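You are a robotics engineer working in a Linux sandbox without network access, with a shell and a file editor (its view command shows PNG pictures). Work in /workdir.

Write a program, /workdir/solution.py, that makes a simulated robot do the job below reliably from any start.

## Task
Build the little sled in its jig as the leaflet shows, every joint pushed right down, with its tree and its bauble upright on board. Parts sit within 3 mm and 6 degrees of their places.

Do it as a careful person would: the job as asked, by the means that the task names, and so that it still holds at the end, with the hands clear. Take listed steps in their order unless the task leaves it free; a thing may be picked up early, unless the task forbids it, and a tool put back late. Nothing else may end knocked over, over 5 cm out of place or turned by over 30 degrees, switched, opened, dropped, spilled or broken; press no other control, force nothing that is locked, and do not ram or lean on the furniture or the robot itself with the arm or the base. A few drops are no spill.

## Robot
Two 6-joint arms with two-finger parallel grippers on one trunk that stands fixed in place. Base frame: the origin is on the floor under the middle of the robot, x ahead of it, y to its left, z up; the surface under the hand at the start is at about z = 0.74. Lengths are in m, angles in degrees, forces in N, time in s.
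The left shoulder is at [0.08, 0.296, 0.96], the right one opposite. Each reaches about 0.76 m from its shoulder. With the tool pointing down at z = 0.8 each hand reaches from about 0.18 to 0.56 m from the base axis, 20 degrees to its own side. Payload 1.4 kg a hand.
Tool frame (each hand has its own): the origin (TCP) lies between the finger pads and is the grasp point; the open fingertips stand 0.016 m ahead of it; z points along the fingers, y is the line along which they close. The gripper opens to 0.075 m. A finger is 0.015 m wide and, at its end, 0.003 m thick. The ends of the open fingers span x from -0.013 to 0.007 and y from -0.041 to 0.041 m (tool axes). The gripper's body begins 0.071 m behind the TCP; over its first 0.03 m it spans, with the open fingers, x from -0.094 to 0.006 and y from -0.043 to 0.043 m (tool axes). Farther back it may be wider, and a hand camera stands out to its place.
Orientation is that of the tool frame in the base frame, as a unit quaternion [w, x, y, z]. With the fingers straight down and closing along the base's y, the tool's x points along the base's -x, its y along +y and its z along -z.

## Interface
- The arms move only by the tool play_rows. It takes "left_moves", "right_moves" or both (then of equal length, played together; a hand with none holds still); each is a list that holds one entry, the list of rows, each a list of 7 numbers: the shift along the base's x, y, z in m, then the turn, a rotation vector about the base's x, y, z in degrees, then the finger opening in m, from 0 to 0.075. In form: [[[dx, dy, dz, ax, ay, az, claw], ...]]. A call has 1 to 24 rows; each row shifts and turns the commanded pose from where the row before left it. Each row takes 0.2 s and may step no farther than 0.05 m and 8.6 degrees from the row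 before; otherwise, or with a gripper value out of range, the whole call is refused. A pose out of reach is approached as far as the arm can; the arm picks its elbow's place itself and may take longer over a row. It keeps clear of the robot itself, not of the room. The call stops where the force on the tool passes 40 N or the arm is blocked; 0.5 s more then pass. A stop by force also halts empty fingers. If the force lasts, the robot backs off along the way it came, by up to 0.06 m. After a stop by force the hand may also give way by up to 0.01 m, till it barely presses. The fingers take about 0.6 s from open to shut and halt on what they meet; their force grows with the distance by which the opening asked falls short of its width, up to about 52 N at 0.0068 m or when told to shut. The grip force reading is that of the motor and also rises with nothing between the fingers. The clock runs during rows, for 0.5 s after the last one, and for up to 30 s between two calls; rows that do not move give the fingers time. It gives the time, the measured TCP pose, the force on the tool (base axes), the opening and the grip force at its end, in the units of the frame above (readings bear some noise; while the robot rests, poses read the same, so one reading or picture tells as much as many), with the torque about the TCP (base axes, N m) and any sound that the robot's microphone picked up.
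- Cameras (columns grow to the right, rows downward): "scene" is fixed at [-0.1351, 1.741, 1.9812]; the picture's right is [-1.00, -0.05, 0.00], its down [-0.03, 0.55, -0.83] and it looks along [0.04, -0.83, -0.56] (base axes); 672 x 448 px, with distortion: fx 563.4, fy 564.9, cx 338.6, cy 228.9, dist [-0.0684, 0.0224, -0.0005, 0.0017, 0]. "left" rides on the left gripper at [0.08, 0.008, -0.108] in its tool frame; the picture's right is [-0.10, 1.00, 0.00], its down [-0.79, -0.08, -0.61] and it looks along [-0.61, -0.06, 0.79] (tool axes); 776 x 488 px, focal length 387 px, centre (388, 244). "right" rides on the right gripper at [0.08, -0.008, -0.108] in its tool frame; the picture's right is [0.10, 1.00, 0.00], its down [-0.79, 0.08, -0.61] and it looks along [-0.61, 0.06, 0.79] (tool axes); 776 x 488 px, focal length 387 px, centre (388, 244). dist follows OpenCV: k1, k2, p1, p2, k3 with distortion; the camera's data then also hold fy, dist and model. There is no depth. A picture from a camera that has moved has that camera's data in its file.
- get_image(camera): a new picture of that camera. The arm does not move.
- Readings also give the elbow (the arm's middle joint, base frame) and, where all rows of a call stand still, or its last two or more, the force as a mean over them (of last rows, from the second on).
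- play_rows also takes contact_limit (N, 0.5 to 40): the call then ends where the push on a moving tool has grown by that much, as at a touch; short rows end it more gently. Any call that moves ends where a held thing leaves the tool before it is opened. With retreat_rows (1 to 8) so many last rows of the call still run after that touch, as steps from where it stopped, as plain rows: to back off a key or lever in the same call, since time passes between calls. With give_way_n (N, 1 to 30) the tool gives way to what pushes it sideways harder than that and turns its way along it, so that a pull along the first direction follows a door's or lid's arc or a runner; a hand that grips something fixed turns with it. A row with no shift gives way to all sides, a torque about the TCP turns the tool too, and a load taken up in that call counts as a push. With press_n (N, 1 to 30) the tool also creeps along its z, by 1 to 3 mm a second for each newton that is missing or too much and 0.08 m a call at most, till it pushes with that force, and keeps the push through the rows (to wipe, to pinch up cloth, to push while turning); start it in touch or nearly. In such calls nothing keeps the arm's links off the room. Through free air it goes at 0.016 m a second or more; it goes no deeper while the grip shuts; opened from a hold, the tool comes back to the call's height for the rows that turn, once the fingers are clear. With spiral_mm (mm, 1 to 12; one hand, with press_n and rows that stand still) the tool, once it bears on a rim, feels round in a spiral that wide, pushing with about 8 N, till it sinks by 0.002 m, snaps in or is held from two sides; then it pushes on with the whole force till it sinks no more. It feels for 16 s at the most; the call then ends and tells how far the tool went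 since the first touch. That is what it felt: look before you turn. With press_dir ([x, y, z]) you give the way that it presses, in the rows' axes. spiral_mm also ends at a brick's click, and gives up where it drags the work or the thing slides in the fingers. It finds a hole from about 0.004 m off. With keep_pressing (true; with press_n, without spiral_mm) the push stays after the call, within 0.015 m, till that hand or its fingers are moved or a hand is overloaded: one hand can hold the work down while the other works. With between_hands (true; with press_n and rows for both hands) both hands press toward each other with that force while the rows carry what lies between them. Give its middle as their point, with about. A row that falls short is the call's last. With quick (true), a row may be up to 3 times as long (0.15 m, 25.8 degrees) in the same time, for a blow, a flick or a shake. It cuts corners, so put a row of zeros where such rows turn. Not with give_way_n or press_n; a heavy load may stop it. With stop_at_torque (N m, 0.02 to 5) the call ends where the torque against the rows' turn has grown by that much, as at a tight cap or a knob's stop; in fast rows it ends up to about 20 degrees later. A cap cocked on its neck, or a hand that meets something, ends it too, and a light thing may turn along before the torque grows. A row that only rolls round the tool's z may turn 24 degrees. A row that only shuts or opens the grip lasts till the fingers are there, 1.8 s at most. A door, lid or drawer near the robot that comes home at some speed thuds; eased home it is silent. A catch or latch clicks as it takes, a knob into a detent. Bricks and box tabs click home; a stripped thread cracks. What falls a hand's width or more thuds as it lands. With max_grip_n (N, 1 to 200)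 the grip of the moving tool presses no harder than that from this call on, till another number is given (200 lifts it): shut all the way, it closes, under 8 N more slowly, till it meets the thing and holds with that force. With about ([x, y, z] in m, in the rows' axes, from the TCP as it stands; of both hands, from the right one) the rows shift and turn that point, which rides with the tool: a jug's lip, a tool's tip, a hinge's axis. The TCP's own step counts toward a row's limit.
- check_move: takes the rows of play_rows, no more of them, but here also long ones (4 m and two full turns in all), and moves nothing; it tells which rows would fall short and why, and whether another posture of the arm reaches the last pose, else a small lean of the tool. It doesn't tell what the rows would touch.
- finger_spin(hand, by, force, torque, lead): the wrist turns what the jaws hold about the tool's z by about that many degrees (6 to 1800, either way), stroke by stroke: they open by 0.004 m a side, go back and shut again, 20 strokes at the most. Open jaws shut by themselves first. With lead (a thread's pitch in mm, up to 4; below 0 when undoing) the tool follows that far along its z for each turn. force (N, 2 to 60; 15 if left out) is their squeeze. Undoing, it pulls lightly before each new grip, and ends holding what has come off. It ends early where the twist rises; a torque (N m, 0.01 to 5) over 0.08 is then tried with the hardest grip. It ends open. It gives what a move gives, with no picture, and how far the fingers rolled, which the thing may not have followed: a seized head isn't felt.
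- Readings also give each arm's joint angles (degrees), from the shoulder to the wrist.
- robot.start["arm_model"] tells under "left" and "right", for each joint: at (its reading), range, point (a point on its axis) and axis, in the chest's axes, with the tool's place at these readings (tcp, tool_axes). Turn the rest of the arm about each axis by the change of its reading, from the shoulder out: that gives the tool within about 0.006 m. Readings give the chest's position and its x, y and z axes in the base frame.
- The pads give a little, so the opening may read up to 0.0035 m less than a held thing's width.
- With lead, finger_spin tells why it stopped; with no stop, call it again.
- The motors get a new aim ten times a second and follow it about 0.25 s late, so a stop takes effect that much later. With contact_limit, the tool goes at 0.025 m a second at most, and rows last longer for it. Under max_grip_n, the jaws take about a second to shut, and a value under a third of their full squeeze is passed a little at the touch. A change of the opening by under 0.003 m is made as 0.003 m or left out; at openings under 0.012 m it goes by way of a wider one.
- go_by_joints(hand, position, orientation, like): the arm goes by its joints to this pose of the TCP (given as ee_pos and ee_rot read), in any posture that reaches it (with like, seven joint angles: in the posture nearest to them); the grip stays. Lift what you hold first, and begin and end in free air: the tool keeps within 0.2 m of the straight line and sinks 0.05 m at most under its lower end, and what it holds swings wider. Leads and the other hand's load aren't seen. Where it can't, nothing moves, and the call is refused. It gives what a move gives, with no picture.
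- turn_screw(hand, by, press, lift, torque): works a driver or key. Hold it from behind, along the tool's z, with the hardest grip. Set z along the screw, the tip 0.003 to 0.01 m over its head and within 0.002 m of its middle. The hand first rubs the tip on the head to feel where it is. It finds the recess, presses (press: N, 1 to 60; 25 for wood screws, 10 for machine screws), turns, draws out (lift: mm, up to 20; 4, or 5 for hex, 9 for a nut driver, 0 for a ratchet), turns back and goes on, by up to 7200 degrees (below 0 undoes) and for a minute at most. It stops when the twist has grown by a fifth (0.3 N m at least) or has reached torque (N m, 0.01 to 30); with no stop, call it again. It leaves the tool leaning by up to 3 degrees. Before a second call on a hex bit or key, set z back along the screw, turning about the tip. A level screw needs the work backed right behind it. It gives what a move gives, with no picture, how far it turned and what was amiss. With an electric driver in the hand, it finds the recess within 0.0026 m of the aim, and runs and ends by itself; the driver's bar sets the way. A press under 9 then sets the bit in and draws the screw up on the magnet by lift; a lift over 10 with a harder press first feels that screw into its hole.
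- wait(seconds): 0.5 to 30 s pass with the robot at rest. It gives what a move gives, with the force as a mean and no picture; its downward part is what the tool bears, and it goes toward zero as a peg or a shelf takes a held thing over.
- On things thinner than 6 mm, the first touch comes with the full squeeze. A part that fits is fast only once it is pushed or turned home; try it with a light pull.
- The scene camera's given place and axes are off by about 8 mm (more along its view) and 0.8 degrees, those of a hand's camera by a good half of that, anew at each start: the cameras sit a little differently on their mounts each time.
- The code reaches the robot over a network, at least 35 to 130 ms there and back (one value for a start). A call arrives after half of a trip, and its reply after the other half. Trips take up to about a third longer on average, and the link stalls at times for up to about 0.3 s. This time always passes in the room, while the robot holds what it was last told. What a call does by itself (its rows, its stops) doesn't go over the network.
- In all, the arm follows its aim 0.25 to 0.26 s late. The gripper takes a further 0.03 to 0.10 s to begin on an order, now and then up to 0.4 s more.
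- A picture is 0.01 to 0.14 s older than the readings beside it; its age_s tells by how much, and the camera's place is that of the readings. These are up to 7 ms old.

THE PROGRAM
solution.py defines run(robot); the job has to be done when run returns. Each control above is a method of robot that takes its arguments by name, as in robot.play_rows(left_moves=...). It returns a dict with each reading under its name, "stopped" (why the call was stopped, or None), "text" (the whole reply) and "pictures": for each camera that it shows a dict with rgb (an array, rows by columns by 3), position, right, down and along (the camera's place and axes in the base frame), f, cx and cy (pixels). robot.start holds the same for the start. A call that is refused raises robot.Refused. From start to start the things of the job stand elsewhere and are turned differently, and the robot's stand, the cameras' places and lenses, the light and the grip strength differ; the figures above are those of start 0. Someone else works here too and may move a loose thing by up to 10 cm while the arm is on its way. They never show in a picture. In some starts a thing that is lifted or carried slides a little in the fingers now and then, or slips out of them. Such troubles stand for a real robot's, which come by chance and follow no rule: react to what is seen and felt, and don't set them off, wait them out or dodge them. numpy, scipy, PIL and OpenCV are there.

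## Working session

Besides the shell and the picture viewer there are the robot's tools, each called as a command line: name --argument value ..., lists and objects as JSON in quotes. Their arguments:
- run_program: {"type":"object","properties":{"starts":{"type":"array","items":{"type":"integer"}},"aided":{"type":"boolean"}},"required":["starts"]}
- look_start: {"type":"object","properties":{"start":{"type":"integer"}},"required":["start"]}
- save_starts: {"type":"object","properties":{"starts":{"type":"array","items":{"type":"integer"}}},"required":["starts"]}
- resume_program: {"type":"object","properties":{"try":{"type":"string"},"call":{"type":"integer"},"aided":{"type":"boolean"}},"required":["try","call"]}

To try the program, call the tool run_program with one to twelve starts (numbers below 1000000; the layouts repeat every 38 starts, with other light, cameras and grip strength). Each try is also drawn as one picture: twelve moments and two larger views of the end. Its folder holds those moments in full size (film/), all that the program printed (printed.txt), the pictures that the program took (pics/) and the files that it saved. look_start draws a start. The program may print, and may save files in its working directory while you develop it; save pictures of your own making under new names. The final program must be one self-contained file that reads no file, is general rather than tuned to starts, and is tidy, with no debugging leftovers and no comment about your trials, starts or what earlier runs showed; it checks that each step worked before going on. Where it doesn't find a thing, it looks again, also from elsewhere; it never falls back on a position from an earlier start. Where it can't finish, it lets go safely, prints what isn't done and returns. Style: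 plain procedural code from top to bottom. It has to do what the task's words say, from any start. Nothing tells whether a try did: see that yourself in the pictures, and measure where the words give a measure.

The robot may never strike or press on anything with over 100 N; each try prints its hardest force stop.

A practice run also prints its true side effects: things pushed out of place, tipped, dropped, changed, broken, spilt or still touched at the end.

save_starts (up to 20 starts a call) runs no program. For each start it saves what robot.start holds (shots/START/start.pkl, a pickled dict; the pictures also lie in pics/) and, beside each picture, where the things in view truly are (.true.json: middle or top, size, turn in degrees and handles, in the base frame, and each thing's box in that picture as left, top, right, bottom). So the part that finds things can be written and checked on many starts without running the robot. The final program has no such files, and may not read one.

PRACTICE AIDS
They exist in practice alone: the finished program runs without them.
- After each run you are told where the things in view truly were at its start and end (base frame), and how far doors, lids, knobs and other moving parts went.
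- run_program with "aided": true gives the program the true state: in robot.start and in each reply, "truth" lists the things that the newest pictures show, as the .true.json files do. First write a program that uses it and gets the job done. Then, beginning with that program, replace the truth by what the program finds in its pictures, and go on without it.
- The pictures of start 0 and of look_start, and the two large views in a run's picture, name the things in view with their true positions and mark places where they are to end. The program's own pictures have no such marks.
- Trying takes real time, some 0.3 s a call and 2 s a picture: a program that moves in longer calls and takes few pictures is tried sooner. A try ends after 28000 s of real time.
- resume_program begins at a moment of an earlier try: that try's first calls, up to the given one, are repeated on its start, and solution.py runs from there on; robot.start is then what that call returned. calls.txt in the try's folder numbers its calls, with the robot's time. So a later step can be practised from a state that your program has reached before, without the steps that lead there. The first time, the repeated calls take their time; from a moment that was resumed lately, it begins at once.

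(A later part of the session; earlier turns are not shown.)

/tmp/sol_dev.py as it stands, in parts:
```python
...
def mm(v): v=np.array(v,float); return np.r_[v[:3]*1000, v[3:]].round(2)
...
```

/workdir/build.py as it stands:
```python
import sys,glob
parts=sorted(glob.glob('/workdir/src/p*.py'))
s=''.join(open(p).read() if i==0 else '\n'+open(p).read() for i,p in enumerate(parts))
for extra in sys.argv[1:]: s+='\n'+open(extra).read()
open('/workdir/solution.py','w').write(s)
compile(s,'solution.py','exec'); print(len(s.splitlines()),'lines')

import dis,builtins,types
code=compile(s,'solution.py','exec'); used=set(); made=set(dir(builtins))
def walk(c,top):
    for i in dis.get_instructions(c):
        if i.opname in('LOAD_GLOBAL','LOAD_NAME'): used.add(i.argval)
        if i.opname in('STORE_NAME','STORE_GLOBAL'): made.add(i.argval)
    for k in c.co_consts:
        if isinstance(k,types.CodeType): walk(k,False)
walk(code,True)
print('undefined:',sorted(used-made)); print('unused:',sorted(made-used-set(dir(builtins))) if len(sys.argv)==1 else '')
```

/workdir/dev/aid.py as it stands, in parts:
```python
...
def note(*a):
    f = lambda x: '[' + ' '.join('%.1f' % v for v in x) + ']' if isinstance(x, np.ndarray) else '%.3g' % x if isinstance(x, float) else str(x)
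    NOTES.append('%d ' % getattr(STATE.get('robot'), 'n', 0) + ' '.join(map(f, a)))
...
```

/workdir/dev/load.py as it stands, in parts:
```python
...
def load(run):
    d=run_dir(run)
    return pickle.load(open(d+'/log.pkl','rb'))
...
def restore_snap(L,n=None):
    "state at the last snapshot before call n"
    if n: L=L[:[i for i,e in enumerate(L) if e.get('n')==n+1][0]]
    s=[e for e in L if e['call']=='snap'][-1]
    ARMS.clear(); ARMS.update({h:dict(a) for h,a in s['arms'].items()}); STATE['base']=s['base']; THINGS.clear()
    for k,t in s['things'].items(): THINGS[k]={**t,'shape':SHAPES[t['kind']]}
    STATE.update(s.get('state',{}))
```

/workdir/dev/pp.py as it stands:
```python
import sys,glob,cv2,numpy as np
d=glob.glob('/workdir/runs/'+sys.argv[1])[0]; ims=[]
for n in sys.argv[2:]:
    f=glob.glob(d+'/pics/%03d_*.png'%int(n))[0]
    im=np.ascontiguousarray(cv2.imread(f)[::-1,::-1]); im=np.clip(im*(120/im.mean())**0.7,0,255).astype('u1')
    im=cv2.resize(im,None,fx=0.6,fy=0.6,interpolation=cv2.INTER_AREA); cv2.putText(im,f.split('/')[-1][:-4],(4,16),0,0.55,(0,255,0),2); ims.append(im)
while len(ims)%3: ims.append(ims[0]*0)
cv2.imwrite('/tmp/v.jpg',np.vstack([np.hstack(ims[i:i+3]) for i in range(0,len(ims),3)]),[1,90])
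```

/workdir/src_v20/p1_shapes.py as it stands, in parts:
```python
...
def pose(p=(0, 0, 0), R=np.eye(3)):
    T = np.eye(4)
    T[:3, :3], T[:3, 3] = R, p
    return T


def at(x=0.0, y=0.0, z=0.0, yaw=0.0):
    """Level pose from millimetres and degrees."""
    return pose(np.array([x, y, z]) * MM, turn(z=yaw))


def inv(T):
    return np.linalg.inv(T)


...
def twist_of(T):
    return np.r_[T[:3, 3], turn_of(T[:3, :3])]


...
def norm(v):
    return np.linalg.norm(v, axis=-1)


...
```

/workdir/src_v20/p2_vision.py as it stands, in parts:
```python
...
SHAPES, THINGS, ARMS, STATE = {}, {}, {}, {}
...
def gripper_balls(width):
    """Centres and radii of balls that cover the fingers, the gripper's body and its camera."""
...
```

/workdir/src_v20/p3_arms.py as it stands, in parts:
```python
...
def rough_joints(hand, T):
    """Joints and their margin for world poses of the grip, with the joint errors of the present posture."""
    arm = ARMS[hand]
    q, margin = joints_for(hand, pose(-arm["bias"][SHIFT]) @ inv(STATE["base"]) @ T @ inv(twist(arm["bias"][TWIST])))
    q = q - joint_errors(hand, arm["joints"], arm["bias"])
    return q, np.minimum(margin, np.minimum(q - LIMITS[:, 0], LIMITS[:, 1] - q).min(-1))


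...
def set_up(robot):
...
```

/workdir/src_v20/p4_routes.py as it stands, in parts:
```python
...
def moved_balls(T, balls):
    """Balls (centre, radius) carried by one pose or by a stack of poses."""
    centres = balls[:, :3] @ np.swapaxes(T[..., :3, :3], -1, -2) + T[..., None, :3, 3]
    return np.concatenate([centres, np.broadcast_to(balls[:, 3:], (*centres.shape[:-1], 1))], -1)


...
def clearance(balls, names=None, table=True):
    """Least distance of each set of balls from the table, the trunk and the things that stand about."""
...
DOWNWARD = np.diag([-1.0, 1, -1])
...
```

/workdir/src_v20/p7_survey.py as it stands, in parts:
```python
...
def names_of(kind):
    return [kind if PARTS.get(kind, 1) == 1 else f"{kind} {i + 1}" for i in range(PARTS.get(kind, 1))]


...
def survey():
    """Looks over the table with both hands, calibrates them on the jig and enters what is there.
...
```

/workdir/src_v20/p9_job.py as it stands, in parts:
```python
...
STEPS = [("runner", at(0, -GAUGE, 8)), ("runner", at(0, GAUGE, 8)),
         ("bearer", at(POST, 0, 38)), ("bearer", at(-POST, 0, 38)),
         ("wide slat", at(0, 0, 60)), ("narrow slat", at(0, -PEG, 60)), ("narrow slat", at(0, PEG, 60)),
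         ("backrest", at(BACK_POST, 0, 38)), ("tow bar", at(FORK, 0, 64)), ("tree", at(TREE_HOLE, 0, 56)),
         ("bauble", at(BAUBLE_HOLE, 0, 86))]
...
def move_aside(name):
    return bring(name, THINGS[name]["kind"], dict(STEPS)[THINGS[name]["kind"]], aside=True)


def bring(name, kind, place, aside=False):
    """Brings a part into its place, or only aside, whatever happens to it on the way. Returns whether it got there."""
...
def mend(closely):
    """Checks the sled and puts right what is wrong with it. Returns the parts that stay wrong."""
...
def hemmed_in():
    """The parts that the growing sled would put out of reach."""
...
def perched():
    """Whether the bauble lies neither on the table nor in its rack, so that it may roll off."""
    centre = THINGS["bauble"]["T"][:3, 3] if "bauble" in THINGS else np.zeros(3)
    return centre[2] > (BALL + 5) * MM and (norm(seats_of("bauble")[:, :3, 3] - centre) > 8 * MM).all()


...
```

View /tmp/v.jpg

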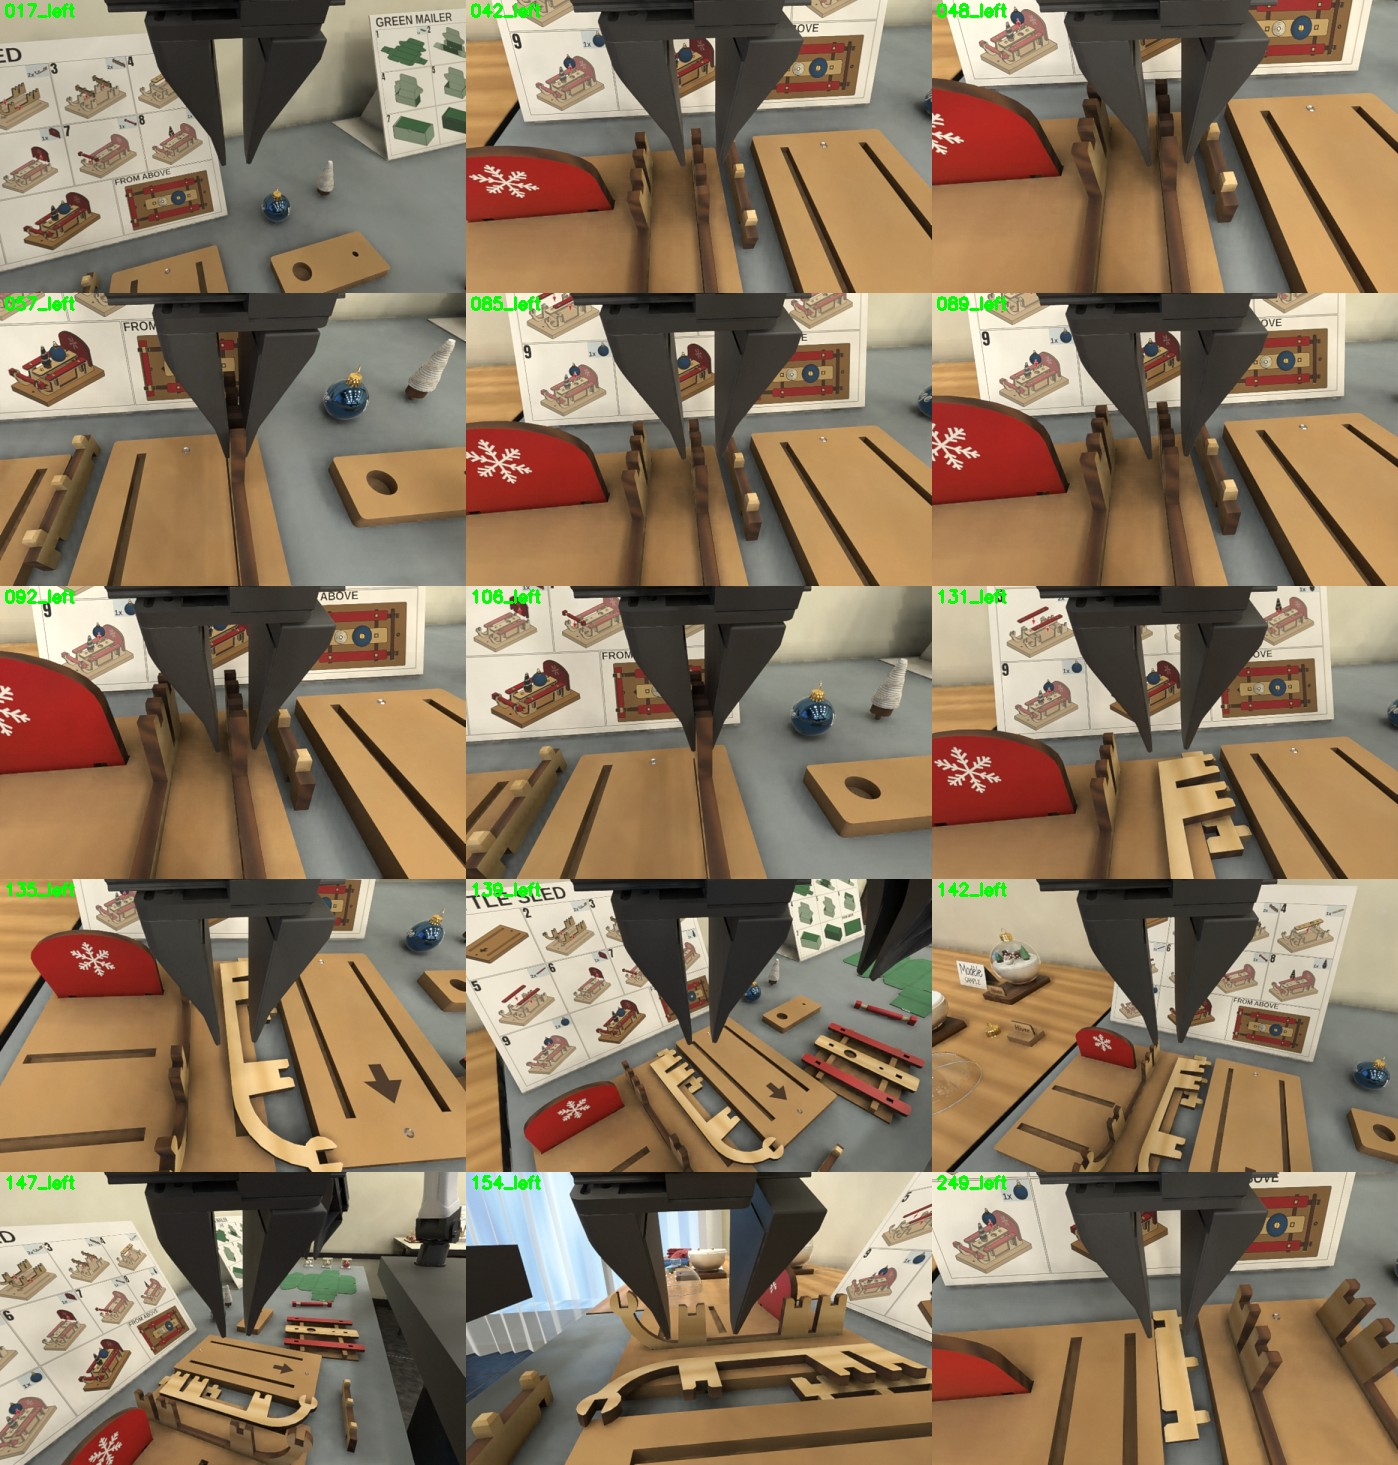

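```bash
cd /workdir && cat exp/e8.py && cat > exp/e35.py <<'E'
def go(robot):
    global STEPS
    set_up(robot)
    survey()
    for name in dict.fromkeys(["bauble"] * int(perched()) + hemmed_in()): move_aside(name)
    for kind, place in STEPS[:2]:
        left = [name for name in names_of(kind) if name not in STATE["built"]]
        left.sort(key=lambda name: norm(THINGS[name]["T"][:3, 3] - place[:3, 3]) if name in THINGS else np.inf)
        if not bring(left[0], kind, place): break
        mend(False)
    note('FIN')
E
python3 build.py dev/aid.py exp/e35.py; python3 dev/pp.py 086_start2009 57 58 62 63 67 68 106 107 111 112 121 122
```

```text
def go(robot):
    set_up(robot); STATE['built'] = {}; t0 = time.time()
    survey(); note('survey', round(time.time() - t0), 'jig', mm(twist_of(inv(STATE['base'])))[[0,1,5]], 'missing', [n for k in list(PARTS)+['leaflet','rack','slat rest','ornament rack'] for n in names_of(k) if n not in THINGS])
    left = build() + [n + ' not fitted' for k in PARTS for n in names_of(k) if n not in STATE['built']]; clear_hands()
    note('FIN', left, round(time.time() - t0))
2596 lines
undefined: []
unused: 
```

View /tmp/v.jpg

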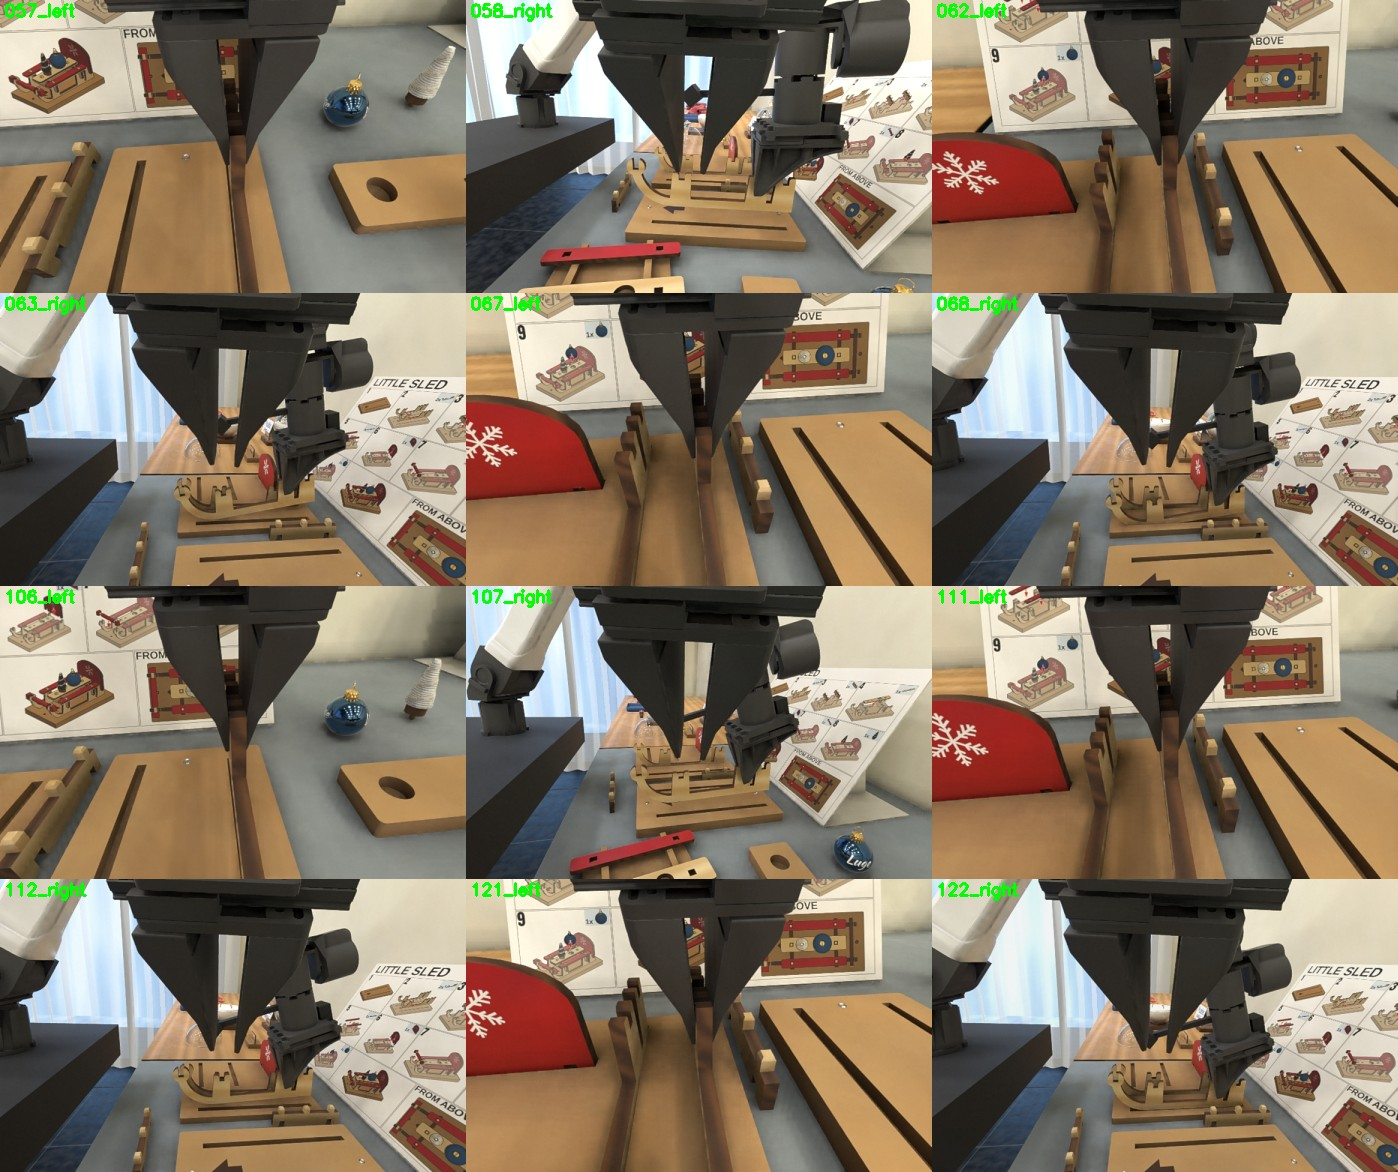

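run_program --starts '[2009]' --aided true

```text
start 2009: the program ran to its end; ended at 155 s after 120 calls; force stops 0; side effects: none; picture: runs/087_start2009/film.png
truly, at the start (base frame, m): sled runner middle [0.401, 0.351, 0.778], turned -89.0 degrees; sled runner middle [0.401, 0.306, 0.778], turned -89.0 degrees; cross bearer middle [0.248, 0.238, 0.756], turned -85.0 degrees; cross bearer middle [0.49, 0.273, 0.756], turned 0.0 degrees; backrest middle [0.475, 0.434, 0.784], turned -89.0 degrees; narrow slat middle [0.296, 0.071, 0.756], turned -80.0 degrees; narrow slat middle [0.317, -0.047, 0.756], turned -80.0 degrees; wide slat middle [0.307, 0.012, 0.756], turned -80.0 degrees; tow bar middle [0.35, -0.185, 0.748], turned 17.0 degrees; small bauble middle [0.573, 0.007, 0.772], turned -29.0 degrees; mini yarn tree middle [0.592, -0.094, 0.777], turned -93.0 degrees; slat rest middle [0.307, 0.012, 0.746], turned -80.0 degrees; ornament rack middle [0.472, -0.02, 0.748], turned -90.0 degrees; slotted rack middle [0.41, 0.391, 0.745], turned -89.0 degrees; green mailer left inner wall middle [0.325, -0.276, 0.741], turned to -0.0 degrees (shut 90.0, open 0.0); green mailer left wall top middle [0.325, -0.31, 0.741], turned to -0.0 degrees (shut 90.0, open 0.0)
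truly, at the end (base frame, m): sled runner middle [0.407, 0.22, 0.782], turned -90.0 degrees; sled runner middle [0.407, 0.14, 0.782], turned -90.0 degrees; cross bearer middle [0.248, 0.238, 0.756], turned -85.0 degrees; cross bearer middle [0.49, 0.273, 0.756], turned 0.0 degrees; backrest middle [0.475, 0.434, 0.784], turned -89.0 degrees; narrow slat middle [0.296, 0.071, 0.756], turned -80.0 degrees; narrow slat middle [0.317, -0.047, 0.756], turned -80.0 degrees; wide slat middle [0.307, 0.012, 0.756], turned -80.0 degrees; tow bar middle [0.35, -0.185, 0.748], turned 17.0 degrees; small bauble middle [0.573, 0.007, 0.772], turned -29.0 degrees; mini yarn tree middle [0.592, -0.094, 0.777], turned -93.0 degrees; slotted rack middle [0.41, 0.391, 0.745], turned -89.0 degrees; slat rest middle [0.307, 0.012, 0.746], turned -80.0 degrees; leaflet middle [0.692, 0.292, 0.873], turned -90.0 degrees; ornament rack middle [0.472, -0.02, 0.748], turned -90.0 degrees; green mailer left inner wall middle [0.325, -0.276, 0.741], turned to -0.0 degrees (shut 90.0, open 0.0)
truly, parts that move: green mailer left inner wall turns from 90 (shut) to 0 (open) degrees: -0 at the start, -0 to -0 on the way, -0 at the end; green mailer left wall top turns from 90 (shut) to 0 (open) degrees: -0 at the start, -0 to -0 on the way, -0 at the end; green mailer left front ear turns from 90 (shut) to 0 (open) degrees: -0 at the start, -0 to -0 on the way, -0 at the end; green mailer left outer wall turns from 90 (shut) to 0 (open) degrees: -0 at the start, -0 to -0 on the way, -0 at the end; green mailer front wall turns from 90 (shut) to 0 (open) degrees: -0 at the start, -0 to -0 on the way, -0 at the end; green mailer left back ear turns from 90 (shut) to 0 (open) degrees: 0 at the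 start, 0 to 0 on the way, 0 at the end; green mailer left lid wing turns from 90 (shut) to 0 (open) degrees: 0 at the start, 0 to 0 on the way, 0 at the end; green mailer back wall turns from 90 (shut) to 0 (open) degrees: -0 at the start, -0 to -0 on the way, -0 at the end
```

```bash
cd /workdir && cut -c1-170 runs/087_start2009/notes.txt; echo; grep -h "held runner" runs/07[0-9]_*/notes.txt | awk '{print $5}' | sort | tr '\n' ' '; python3 - <<'E'
import cv2,numpy as np
ims=[]
for n in ('058','107'):
    im=cv2.imread('/workdir/runs/086_start2009/pics/%s_right.png'%n)[::-1,::-1]
    ims.append(cv2.resize(np.ascontiguousarray(im[200:460,220:620]),None,fx=2,fy=2,interpolation=cv2.INTER_CUBIC))
cv2.imwrite('/tmp/v.jpg',np.clip(np.hstack(ims)*1.3,0,255).astype('u1'))
E
```

```text
32 sightings ['l', 'r', 'l', 'l', 'l', 'l', 'r', 'r', 'r', 'r', 'r']
32 guess leaflet 2
32 guess rack 1.55
32 guess ornament rack 1.51
32 guess wide slat 1.33
32 guess narrow slat 1 1.35
32 guess narrow slat 2 1.2
32 guess slat rest 1.98
32 guess runner 1 1.32
32 guess runner 2 1.31
32 guess backrest 1.68
32 guess bearer 1 1.12
32 guess bearer 2 1.05
32 guess tow bar 1.55
32 guess bauble 1.82
32 guess tree 1.63
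32 runner 2 plan ('left', True, '0.7', '8') [52.0 -40.0 48.0 0.0 -5.0 0.0]
35 pick runner 2 0.76 [-0.8 -0.4 0.1 -0.2 0.1 0.1] [0.3 -0.6 44.7 -0.2 -0.2 -0.0]
37 pick runner 2 0.76 [-0.8 -0.3 0.1 -0.1 0.0 0.2] [1.8 -0.3 21.4 0.0 -0.1 -0.1]
41 pick runner 2 0.73 [-0.9 -0.2 0.2 0.0 -0.1 0.2] [1.2 -0.3 -0.7 -0.0 0.3 -0.1]
45 width 0.0076 54.8 [-0.1 -0.1 0.1 -0.1 0.1 0.2]
51 held runner 2 0.92 [0.2 0.1 0.4 0.0 -3.9 -0.0]
55 over runner 2 0.91 miss [0.5 -0.3 -0.2 0.0 -0.4 0.0]
59 down [-0.8 -1.6 4.2 -0.2 -0.1 -0.3] 4
61    feel [0.0 0.0 1.5] [-0.4 0.0 4.0] [-0.2 0.0 -0.2] 0.86 
63    drive [0.0 0.0 0.0] 1 [-2.8 0.0 4.1] [-0.2 -0.0 -0.2] 0.86 
66    drive [0.4 -0.0 -2.0] 1 [-0.0 0.2 0.2] [-0.1 -0.2 -0.2] 0.84 
69    drive [0.6 -0.1 -5.6] 1 [0.0 0.2 0.2] [-0.1 -0.2 -0.2] 0.84 
77 sled r2(-0.1 0.1 0.0 -0.2 -0.1 -0.1|0.8)
77 true rr(-0.1 -0.0 0.4|0)
77 runner 1 plan ('left', True, '1.0', '8') [52.0 40.0 48.0 0.0 -5.0 0.0]
80 pick runner 1 0.78 [0.1 -0.3 -0.0 0.0 0.3 0.1] [-0.5 2.0 45.1 -0.2 0.3 0.1]
83 pick runner 1 0.77 [0.2 -0.3 -0.0 -0.1 0.2 0.0] [-0.3 -1.1 19.3 0.1 0.1 -0.1]
86 pick runner 1 0.69 [-0.0 -0.1 0.0 -0.3 0.1 -0.1] [0.3 -1.7 0.4 -0.1 0.0 0.3]
89 width 0.0076 55.4 [-0.5 0.4 -2.2 0.1 0.5 -0.2]
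95 held runner 1 0.93 [0.0 0.0 0.3 -0.0 0.0 -0.3]
100 over runner 1 0.87 miss [-0.3 0.6 0.6 -0.0 0.5 -0.3]
102 down [-1.6 0.2 4.7 -0.1 0.2 0.1] 2
104    feel [0.0 0.0 1.5] [-2.0 0.1 5.0] [-0.2 0.3 -0.1] [-0.0 0.0 -0.1] 0.86 
106    drive [0.0 0.0 0.0] 1 [-4.5 0.1 5.1] [-0.3 0.2 -0.1] [-0.0 0.0 -0.1] 0.86 
109    drive [0.5 -0.0 -2.0] 1 [0.2 0.1 0.3] [0.0 -0.2 -0.1] [0.0 0.0 -0.1] 0.87 
112    drive [0.6 -0.1 -5.6] 1 [0.3 0.2 -0.1] [0.0 -0.2 -0.1] [0.0 0.0 -0.1] 0.88 
120 sled r2(-0.1 0.2 -0.0 -0.1 -0.0 -0.0|0.9) r1(-0.0 0.1 -0.1 -0.2 -0.0 -0.0|0.9)
120 true rr(-0.1 -0.0 0.4|0) rr(-0.1 -0.0 0.4|0)
120 FIN

0.84 0.85 0.85 0.85 0.86 0.86 0.86 0.87 0.87 0.87 0.88 0.88 0.88 0.88 0.88 0.88 0.89 0.89 0.89 0.89 0.89 0.90 0.90 0.90 0.90 0.90 0.90 0.90 0.90 0.91 0.91 0.91 0.91 0.92 0.92 0.92 0.92 0.93 0.93 0.93 0.94 
```

View /tmp/v.jpg

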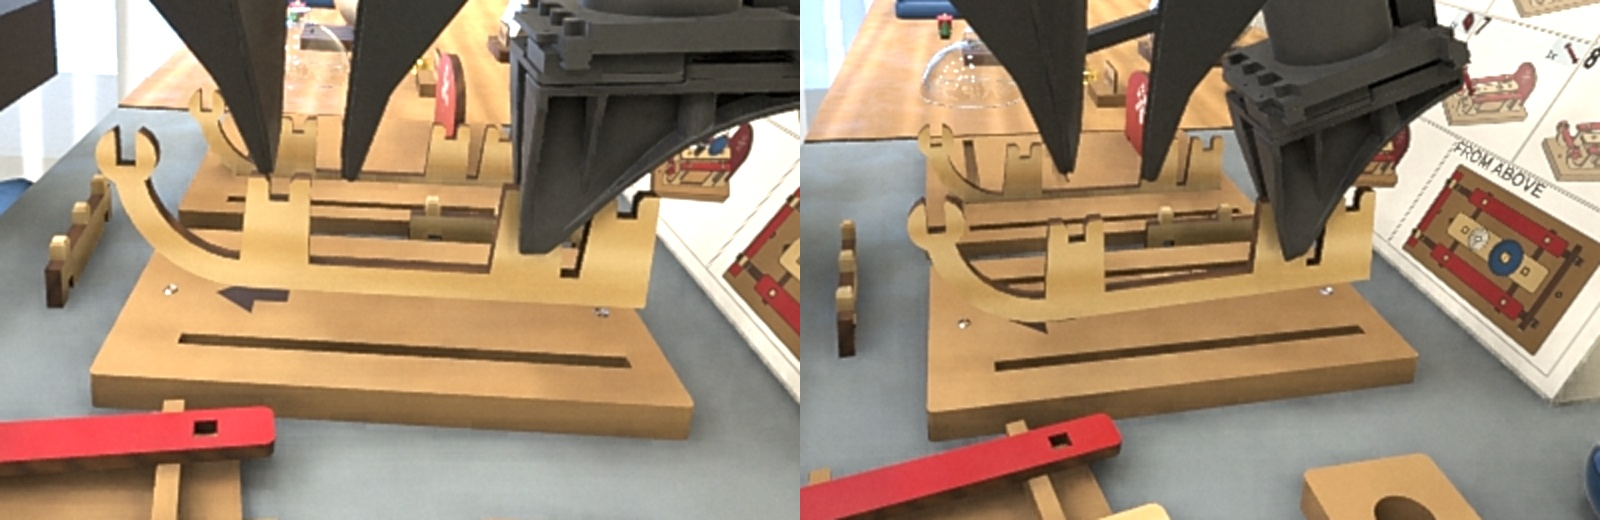

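```bash
cd /workdir && cat src/p5*.py
```

```text
# ---------------------------------------------------------------- choosing grasps
# A pinch is a point of a part, the axis along which the fingers close on it, the width there and a cost.

X, Y = np.eye(3)[:2]
PINCHES = {
    "runner": [((POST, 0, 34), Y, 8, 0), ((-POST, 0, 34), Y, 8, 2), ((-POST, 0, 43), X, 26, 3),
               ((BACK_POST - 18.5, 0, 43), X, 62.2, 4)],
    "bearer": [((0, 0, 15), X, 8, 0), ((0, 0, 27), Y, 8, 2)],
    "wide slat": [((0, 0, 3), Y, 32, 0)],
    "narrow slat": [((0, 0, 3), Y, 20, 0)],
    "backrest": [((0, 0, 64), X, 8, 0), ((0, 35, 55), X, 8, 2), ((0, -35, 55), X, 8, 2)],
    "tow bar": [((0, 0, 0), turn(y=a) @ X, 13.2, 0) for a in (0, -15, 15)],
    "tree": [((0, 0, 28), Y, 28, 0)],
    "bauble": [((0, 0, 0), Y, 45, 0)],
}
# These hold well enough to carry a part, but not to push it home.
WEAK_PINCHES = {
    "bearer": [((0, y, 15), X, 8, 2) for y in (-24, 24)] + [((0, y, 11), UP, 22, 2) for y in (-21, 21)]
    + [((x, y, 30), Y, 8, 3 + abs(y) / 20) for x in (-3, 3) for y in (-PEG, 0, PEG)],
    "wide slat": [((x, 0, 3), Y, 32, 2) for x in (-30, 30)],
    "narrow slat": [((x, 0, 3), Y, 20, 2) for x in (-30, 30)],
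    "tow bar": [((0, y, 0), turn(y=a) @ X, 13.2, 1 + abs(y) / 24)
                for y in (-24, 0, 24) for a in (0, -18, 18, -33, 33, 45)]
    + [((0, y, 8), Y, 12, 4) for y in (-52, 52)] + [((0, y, 0), X, 15.8, 3) for y in (-52, 52)],
    "bauble": [((0, 0, 0), turn(x=a) @ Y, 45, 2) for a in (30, 60)],
}
# How far (mm) the fingertips may reach beyond a pinch, and at what cost.
BITES = ((10, 0), (6, 0.4), (2, 1.2), (0, 3))
FLIP = turn(z=180)
SPINS = [turn(z=a) for a in range(0, 360, 10)]
SYMMETRIES = {
    "runner": [turn()], "backrest": [turn()], "bearer": [turn(), FLIP], "tree": SPINS, "bauble": SPINS,
    "wide slat": [turn(), turn(x=180)], "narrow slat": [turn(), FLIP, turn(x=180), turn(y=180)],
    "tow bar": [turn(y=a) @ R for a in (0, 90, 180, 270) for R in (turn(), FLIP)],
}
# How a part can rest on the table: the height of its origin, its turn and the cost of leaving it so.
RESTS = {
    "runner": [(4, turn(x=90), 0), (4, turn(x=-90), 0), (0, turn(), 3)],
    "bearer": [(0, turn(), 0), (4, turn(y=90), 1), (4, turn(y=-90), 1)],
    "wide slat": [(0, turn(), 0)], "narrow slat": [(0, turn(), 0)], "tow bar": [(7.9, turn(), 0)],
    "backrest": [(4, turn(y=90), 0), (4, turn(y=-90), 0), (0, turn(), 4)],
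    "tree": [(18.1, turn(y=101.5), 0), (0, turn(), 12)],
    "bauble": [(BALL, turn(), 12)],
}
CLAW_ROOM, HOVER, MOVE_COST = 0.012, 0.045, 8


def batches(poses):
    return np.array_split(poses, len(poses) // 600 + 1)


def fits_around(kind, grasps, width):
    """At which of the grasps only the fingers' pads touch the part."""
    balls = moved_balls(grasps, gripper_balls(width + 2 * MM))
    distance = distance_to(SHAPES[kind], np.eye(4), balls[..., :3].reshape(-1, 3), 0.04)
    return (distance.reshape(balls.shape[:2]) > balls[..., 3]).all(1)


def grasps_of(kind):
    """All grasps of a kind of part: the grip's poses in the part's frame, the widths, the costs, and which are weak."""
    if "grasps" not in SHAPES[kind]:
        poses, facts = [], []
        for weak, pinches in enumerate((PINCHES[kind], WEAK_PINCHES.get(kind, ()))):
            choices = product(pinches, range(0, 360, 5), (1, -1), BITES)
            for (point, axis, width, cost), angle, side, (beyond, shallow) in choices:
                ahead = turn(*axis * angle) @ np.cross(axis, X if axis[1] else Y)
                R = np.c_[np.cross(side * axis, ahead), side * axis, ahead]
                poses.append(pose(np.array(point) * MM + ahead * (beyond - 16) * MM, R))
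                facts.append((width * MM, cost + shallow, weak))
        poses, facts, fits = np.array(poses), np.array(facts), np.zeros(len(poses), bool)
        for width in set(facts[:, 0]):
            k = facts[:, 0] == width
            fits[k] = np.concatenate([fits_around(kind, some, width) for some in batches(poses[k])])
        SHAPES[kind]["grasps"] = poses[fits], *facts[fits].T
    return SHAPES[kind]["grasps"]


def twins(kind, T):
    """The poses in which a part looks just as it does at T."""
    middle = pose(UP * 3 * MM * ("slat" in kind))
    if SYMMETRIES[kind] is SPINS and abs(T[2, 2]) < 0.97:
        T = T @ pose(R=turn(z=heading(T[2, :2])))
    return np.array([T @ middle @ pose(R=R) @ inv(middle) for R in SYMMETRIES[kind]])


def nearest_twin(kind, T, other):
    poses = twins(kind, T)
    return poses[np.argmax(np.einsum("nij,ij->n", poses[:, :3, :3], other[:3, :3]))]


def way_out(G):
    """The direction in which open fingers leave a grasp: upward, square to their closing axis."""
    return unit(UP - G[..., :3, 1] * G[..., 2:3, 1])


def finger_room(grips, width, obstacles):
    """How much room fingers, shut to a width and opened, have at each of the grips and on their way out of it.
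    Where they close along a slope, the lower one may scoop along the table."""
    shut, opened = (moved_balls(grips, gripper_balls(claw)) for claw in (width, min(width + CLAW_ROOM, OPEN)))
    room, out = (shut[..., 2] - shut[..., 3]).min(-1) + MM, np.c_[way_out(grips), np.zeros(len(grips))]
    for balls, lift in ((opened, 0), (opened, 0.012), (opened, 0.028), (shut, 0)) if obstacles else ():
        left = room > MM
        room[left] = np.minimum(room[left], clearance(balls[left] + out[left, None] * lift, obstacles, False))
    return room


def posture_costs(hand, grips):
    """The cost of working at each of the grips: it grows near the joints' limits and with the arm's stretch."""
    q, margin = rough_joints(hand, grips)
    margin = np.minimum(margin, rough_joints(hand, grips + pose(UP * 0.025) - pose())[1])
    return np.where(margin > 2.5, 8 / margin.clip(1) + ((-36 - q[:, 2]).clip(0) / 10) ** 2, np.inf)


def grasp_costs(kind, choices, obstacles):
    """For each hand and grasp of a part at any of the choices (pose, cost): the cost, infinite where it
    won't do, and the part's pose."""
    grasps, widths = grasps_of(kind)[:2]
    places = np.concatenate([twins(kind, T) for T, _ in choices])
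    G = places[:, None] @ grasps
    slope = np.degrees(np.arcsin(abs(G[..., 2, 1]).clip(0, 1)))
    lean = np.degrees(np.arccos((-G[..., 2, 2]).clip(-1, 1)))
    costs = np.full((2, *lean.shape), np.inf)
    k = (slope < (50 if kind == "tow bar" else 20)) & (lean < 85)
    for h, hand in enumerate(HANDS):
        costs[h][k] = posture_costs(hand, G[k]) + (lean[k] / 32) ** 2 + (slope[k] / 15) ** 2
    for width in set(widths):
        k = np.isfinite(costs).any(0) & (widths == width)
        room = np.concatenate([finger_room(some, width, obstacles) for some in batches(G[k])])
        costs[:, k] += np.where(room > MM, 2 * MM / room.clip(MM), np.inf)
    costs += np.repeat([cost for _, cost in choices], len(SYMMETRIES[kind]))[:, None]
    return costs.min(1).ravel(), places[costs.argmin(1).ravel()]


def tipped(name):
    """A part's pose and, for a standing plate, those to which leaning fingers may tip it as they shut, with costs."""
    kind, T = THINGS[name]["kind"], THINGS[name]["T"]
    standing = kind in ("bearer", "backrest") and T[2, 2] >= 0.95 and T[2, 3] <= 0.01
    most = 0 if not standing else 10 if T[2, 3] > 2 * MM else 15
    return [(T @ pose(R=turn(y=a)), 0.35 * abs(a)) for a in range(-most, most + 1, 5)]


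def resting_places(name):
    """Poses in which the part could be left to take a new grasp, with costs: on free stretches of the table,
    and for the bauble, which would roll there, in its rack."""
    kind, others = THINGS[name]["kind"], [n for n in THINGS if n != name]
    spots = free_spots(others, norm(np.subtract(*bounds_of(SHAPES[kind]))) / 2 + 0.025)
    rests = [(pose((*spot[:2], height * MM), turn(z=yaw) @ R) @ pose(-middle_of(kind) * (R.T @ UP == 0)), cost)
             for spot in spots for height, R, cost in RESTS[kind]
             for yaw in range(0, 360, 360 if kind == "bauble" else 20)]
    outlines = np.array([apply(T, SHAPES[kind]["point"][::12]) * (1, 1, 0) for T, _ in rests])
    rooms = table_room(outlines.reshape(-1, 3), others).reshape(len(rests), -1).min(1) if rests else ()
    rests = [(T, cost + 0.02 / room) for (T, cost), room in zip(rests, rooms) if room > 0.015]
    if kind == "bauble" and "ornament rack" in THINGS:
        rests += [(pose(seats_of(kind)[0, :3, 3], turn(z=yaw) @ turn(y=tilt)), 0)
                  for tilt in (0, 20, 40, 60, 80) for yaw in range(0, 360, 20 if tilt else 360)]
    return rests


def middle_of(kind):
    return np.mean(bounds_of(SHAPES[kind]), 0)


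def grasp_cost(name, without=None):
    """The cost of the easiest grasp of a part as it lies."""
    kind, others = THINGS[name]["kind"], [n for n in THINGS if n not in (name, without)]
    return (grasp_costs(kind, tipped(name), others)[0] + np.tile(grasps_of(kind)[2], 2)).min()


def cheapest_way(start, table, stay, end, base):
    """The cheapest way over one or two rests, from the costs of each grasp at the start, at each rest and at the end.
    Returns its cost and the numbers of its rests."""
    onward = (table + end).min(1) + stay
    last = np.argsort(onward)[:30]
    links = [(table + (table[r] + base)).min(1) + onward[r] + stay for r in last]
    totals = (table + (start + base)).min(1) + np.array([onward, *links])
    i, first = np.unravel_index(totals.argmin(), totals.shape)
    return totals[i, first], [first, last[i - 1]] if i else [first]


def plan_move(name, goals, dislike, final=None):
    """The next move toward one of the goals (pose, cost): hand, grasp, the part's pose before and after, and
    whether that is the goal. Unless final says which, the part is first set down elsewhere if that serves better."""
    kind, others = THINGS[name]["kind"], [n for n in THINGS if n != name]
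    grasps, widths, base, weak = grasps_of(kind)
    base = np.tile(base, 2) + dislike
    (start, start_place), (end, end_place) = (grasp_costs(kind, choices, others) for choices in (tipped(name), goals))
    end += base + 30 * np.tile(weak, 2)
    best = int(np.argmin(start + end))
    total, place, direct = np.inf if final is False else (start + end)[best], end_place[best], True
    rests = resting_places(name) if total > start.min() + end.min() + MOVE_COST + 2 and not final else []
    table, checked = np.array([grasp_costs(kind, [(T, 0)], ())[0] for T, _ in rests]), {}
    for _ in range(40 if rests else 0):
        cost, way = cheapest_way(start, table, np.array([cost for _, cost in rests]) + MOVE_COST, end, base)
        if cost < total and way[0] in checked and way[-1] in checked:
            best = int(np.argmin(start + base + table[way[0]]))
            total, place, direct = cost, checked[way[0]][best], False
        if cost >= total:
            break
        for r in set(way) - set(checked):
            table[r], checked[r] = grasp_costs(kind, [(rests[r][0], 0)], others)
    if not np.isfinite(total):
        return None
    g, origin = best % len(grasps), nearest_twin(kind, THINGS[name]["T"], start_place[best])
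    return {"hand": HANDS[best // len(grasps)], "grasp": grasps[g], "width": widths[g], "from": origin,
            "lean": inv(origin) @ start_place[best], "to": place, "final": direct, "cost": total}
```

```bash
cd /workdir && cat dev/load.py && cat > /tmp/t.py <<'E'
exec(open('/workdir/dev/load.py').read()); L=load((87,2009)); restore_snap(L,55)
th=THINGS['runner 2']; G=at(-2.5)@STEPS[0][1]@inv(th['in_hand'])
print(mm(twist_of(G@pose(R=DOWNWARD))), rough_joints('left',G))
b=moved_balls(G,gripper_balls(0.0076))
for n in THINGS:
    if n!='runner 2': print(n, round(float(clearance(b,[n],False))*1000,1), mm(twist_of(THINGS[n]['T'])))
print(inv(STATE['base'])@THINGS['leaflet']['T']@at(75,0,133))
E
python3 /tmp/t.py; grep -n "def clearance" -A22 src/p4*.py; grep -n "def find_leaflet" -A45 src/p7*.py
```

```text
import glob,pickle,sys,time
for f in sorted(glob.glob('/workdir/src/p*.py')): exec(compile(open(f).read(),f,'exec'))
exec(compile(open('/workdir/dev/aid.py').read(),'aid','exec'))
SHAPES.update(make_shapes())
def load(run):
    d=run_dir(run)
    return pickle.load(open(d+'/log.pkl','rb'))
def restore(L,i):
    "state at the i-th picture"
    k=[j for j,e in enumerate(L) if e['call']=='view'][i]; s=L[k-2]
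    ARMS.clear(); ARMS.update({h:dict(a) for h,a in s['arms'].items()}); STATE['base']=s['base']; THINGS.clear()
    for n,t in s['things'].items(): THINGS[n]={**t,'shape':SHAPES[t['kind']]}
    STATE.update(s.get('state',{})); v=dict(L[k]['view']); v.update({'rgb':cv2.imdecode(L[k]['jpg'],1)} if 'jpg' in L[k] else {}); v.update(softened(v['rgb'])); mask_fingers(v); return v

def restore_snap(L,n=None):
    "state at the last snapshot before call n"
    if n: L=L[:[i for i,e in enumerate(L) if e.get('n')==n+1][0]]
    s=[e for e in L if e['call']=='snap'][-1]
    ARMS.clear(); ARMS.update({h:dict(a) for h,a in s['arms'].items()}); STATE['base']=s['base']; THINGS.clear()
    for k,t in s['things'].items(): THINGS[k]={**t,'shape':SHAPES[t['kind']]}
    STATE.update(s.get('state',{}))
[ 49.37 -40.1   48.65   0.1   -0.9   -0.03] (array([-19.93147845,  53.34871321, -19.54075569,  52.83207239,   0.2826738 , -20.1292852 ]), np.float64(32.47278483288762))
jig 16.5 [-0. -0.  0.  0. -0. -0.]
leaflet 39.0 [186.4  112.46   0.13  -0.62   0.01  -0.71]
rack 39.0 [-10.05 210.71   0.33   0.11   0.02   1.  ]
ornament rack 39.0 [  51.84 -200.08   -0.17    0.13   -0.34    0.08]
wide slat 39.0 [-113.67 -167.86   13.27   -0.27   -0.12   10.07]
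narrow slat 1 39.0 [-123.69 -108.73   13.08   -0.33   -0.04    9.92]
narrow slat 2 39.0 [-103.43 -226.85   12.91   -0.38   -0.07    9.9 ]
slat rest 39.0 [-113.22 -168.55    0.76    0.12   -0.5     9.77]
runner 1 39.0 [ -6.79 170.95   3.81   0.09  -0.1    0.82]
backrest 39.0 [ 54.33 254.05   3.91   0.08   0.01   1.08]
bearer 1 39.0 [-172.07   58.37    0.4     0.3    -0.6     5.06]
bearer 2 39.0 [69.89 92.78  0.11 -0.2   0.26 89.65]
tow bar 39.0 [ -69.91 -364.04    6.78   -0.31   -0.45  106.59]
bauble 39.0 [ 154.46 -172.98   22.35    0.52    0.36   -7.04]
tree 39.0 [ 173.54 -275.23   -0.62   -0.12   -1.54    5.56]
[[ 0.99960797 -0.02799788 -0.00015274  0.67328078]
 [ 0.02799789  0.99954963  0.01080085  0.3079035 ]
 [-0.00014973 -0.01080089  0.99994166  0.87310991]
 [ 0.          0.          0.          1.        ]]
44:def clearance(balls, names=None, table=True):
45-    """Least distance of each set of balls from the table, the trunk and the things that stand about."""
46-    P = balls[..., :3].reshape(-1, 3)
47-    in_base = apply(inv(STATE["base"]), P)
48-    distance = np.min([P[:, 2] + (not table), *[norm(in_base - in_base.clip(*box)) for box in TRUNK]], 0)
49-    for name in THINGS if names is None else names:
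50-        if not THINGS[name]["hand"]:
51-            distance = np.minimum(distance, distance_to(THINGS[name]["shape"], THINGS[name]["T"], P, 0.075))
52-    return (distance.reshape(balls.shape[:-1]) - balls[..., 3]).min(-1)
53-
54-
55-def path_is_clear(hand, postures, others, caution):
56-    """Whether an even swing through the postures keeps off the room, the arm itself and the given balls.
57-    Where it passes close to something, it is looked at in finer steps."""
58-    knots = np.r_[0, np.cumsum(abs(np.diff(postures, axis=0)).max(1) + 1e-6)]
59-    samples, carried, bias = np.r_[np.arange(0, knots[-1], 2.5), knots], hand_balls(hand), ARMS[hand]["bias"]
60-    for _ in range(2):
61-        samples = np.unique(samples)
62-        steps = np.array([np.interp(samples, knots, angles) for angles in np.transpose(postures)]).T
63-        links = np.array([link_balls(hand, q) for q in steps])
64-        hands = moved_balls(np.array([true_pose(hand, q, bias) for q in steps]), carried)
65-        room = clearance(np.concatenate([links[:, 9:], hands], 1))
66-        way = np.r_[0, np.cumsum(norm(np.diff(hands[:, 0, :3], axis=0)))]
85:def find_leaflet(views):
86-    """Finds the line of the leaflet's foot behind the jig, and then the stretch of it in which no table shows."""
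87-    behind_jig = product(range(110, 290, 8), range(-120, 121, 8), range(-15, 16, 2))
88-    poses = np.array([at(x, y, 0, yaw) for x, y, yaw in behind_jig])
89-    guess = guess_among("leaflet", "leaflet", views, poses, 5 * MM, 3, spread(5, 1.5, 0, 0))
90-    if enter("leaflet", "leaflet", guess, FAIR):
91-        line = apply(guess[1], np.array([(3, y, 9) for y in range(-440, 441, 4)]) * MM)
92-        bare = mean_share(views, [view["colours"][BARE] for view in views], line)
93-        contrast = np.correlate(bare, np.repeat([1, -1, 1], [10, 107, 10]), "same")
94-        THINGS["leaflet"]["T"] = guess[1] @ at(y=4 * contrast[64:-64].argmax() - 184)
95-    for view in views:
96-        del view["colours"]
97-
98-
99-def take_stock(views):
100-    """Enters what the views show: first the big things, which sharpen the arms' calibration, then the small ones,
101-    and in the end a fair guess at whatever is still missing."""
102-    find_leaflet(views)
103-    wide, close = table_spots(views, 0.008, 0.12), table_spots(views, 0.005, 0.05)
104-    big = ("rack", "ornament rack", "wide slat", "narrow slat", "slat rest", "runner", "backrest", "bearer")
105-    small = ("tow bar", "bauble", "tree")
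106-    for kinds, least in ((big, 1), (small, 1), (big + small, FAIR)):
107-        for kind in kinds:
108-            for name in [name for name in names_of(kind) if name not in THINGS]:
109-                spots = wide if kind in ("rack", "wide slat", "narrow slat") else close
110-                enter(name, kind, guess_on_table(name, kind, views, spots), least)
111-        if kinds is big:
112-            names = [name for name in THINGS if name != "leaflet"]
113-            fit(views, names)
114-            for name in names[1:]:
115-                THINGS[name]["sd"] = spread(1, 0.5, 0.3, 0.2)
116-            learn_from(views, names)
117-
118-
119-def tour(hand, farther):
120-    """Views of the table from the hand's side, the second time from farther back and out."""
121-    side, views = 1 if hand == "left" else -1, []
122-    for x, y, z, yaw, pitch in ((0.31, 0.38, 0.24, -15, -5), (0.4, 0.38, 0.25, -25, 5), (0.47, 0.33, 0.24, 0, 22),
123-                                (0.45, 0.1, 0.24, -10, 22), (0.38, 0.11, 0.25, 0, 5), (0.31, 0.12, 0.24, 0, -6)):
124-        T = pose((x, y * side, TABLE + z), turn(z=yaw * side) @ turn(y=-pitch) @ DOWNWARD)
125-        T = shifted(T, (-0.02, 0.08 * side, 0)) @ pose(R=turn(z=20 * side) @ turn(y=-8)) if farther else T
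126-        swing_through(hand, [posture_for(hand, STATE["base"] @ T)])
127-        views.append(look(hand))
128-    swing_through(hand, [posture_for(hand, parking_pose(hand))])
129-    return views
130-
```

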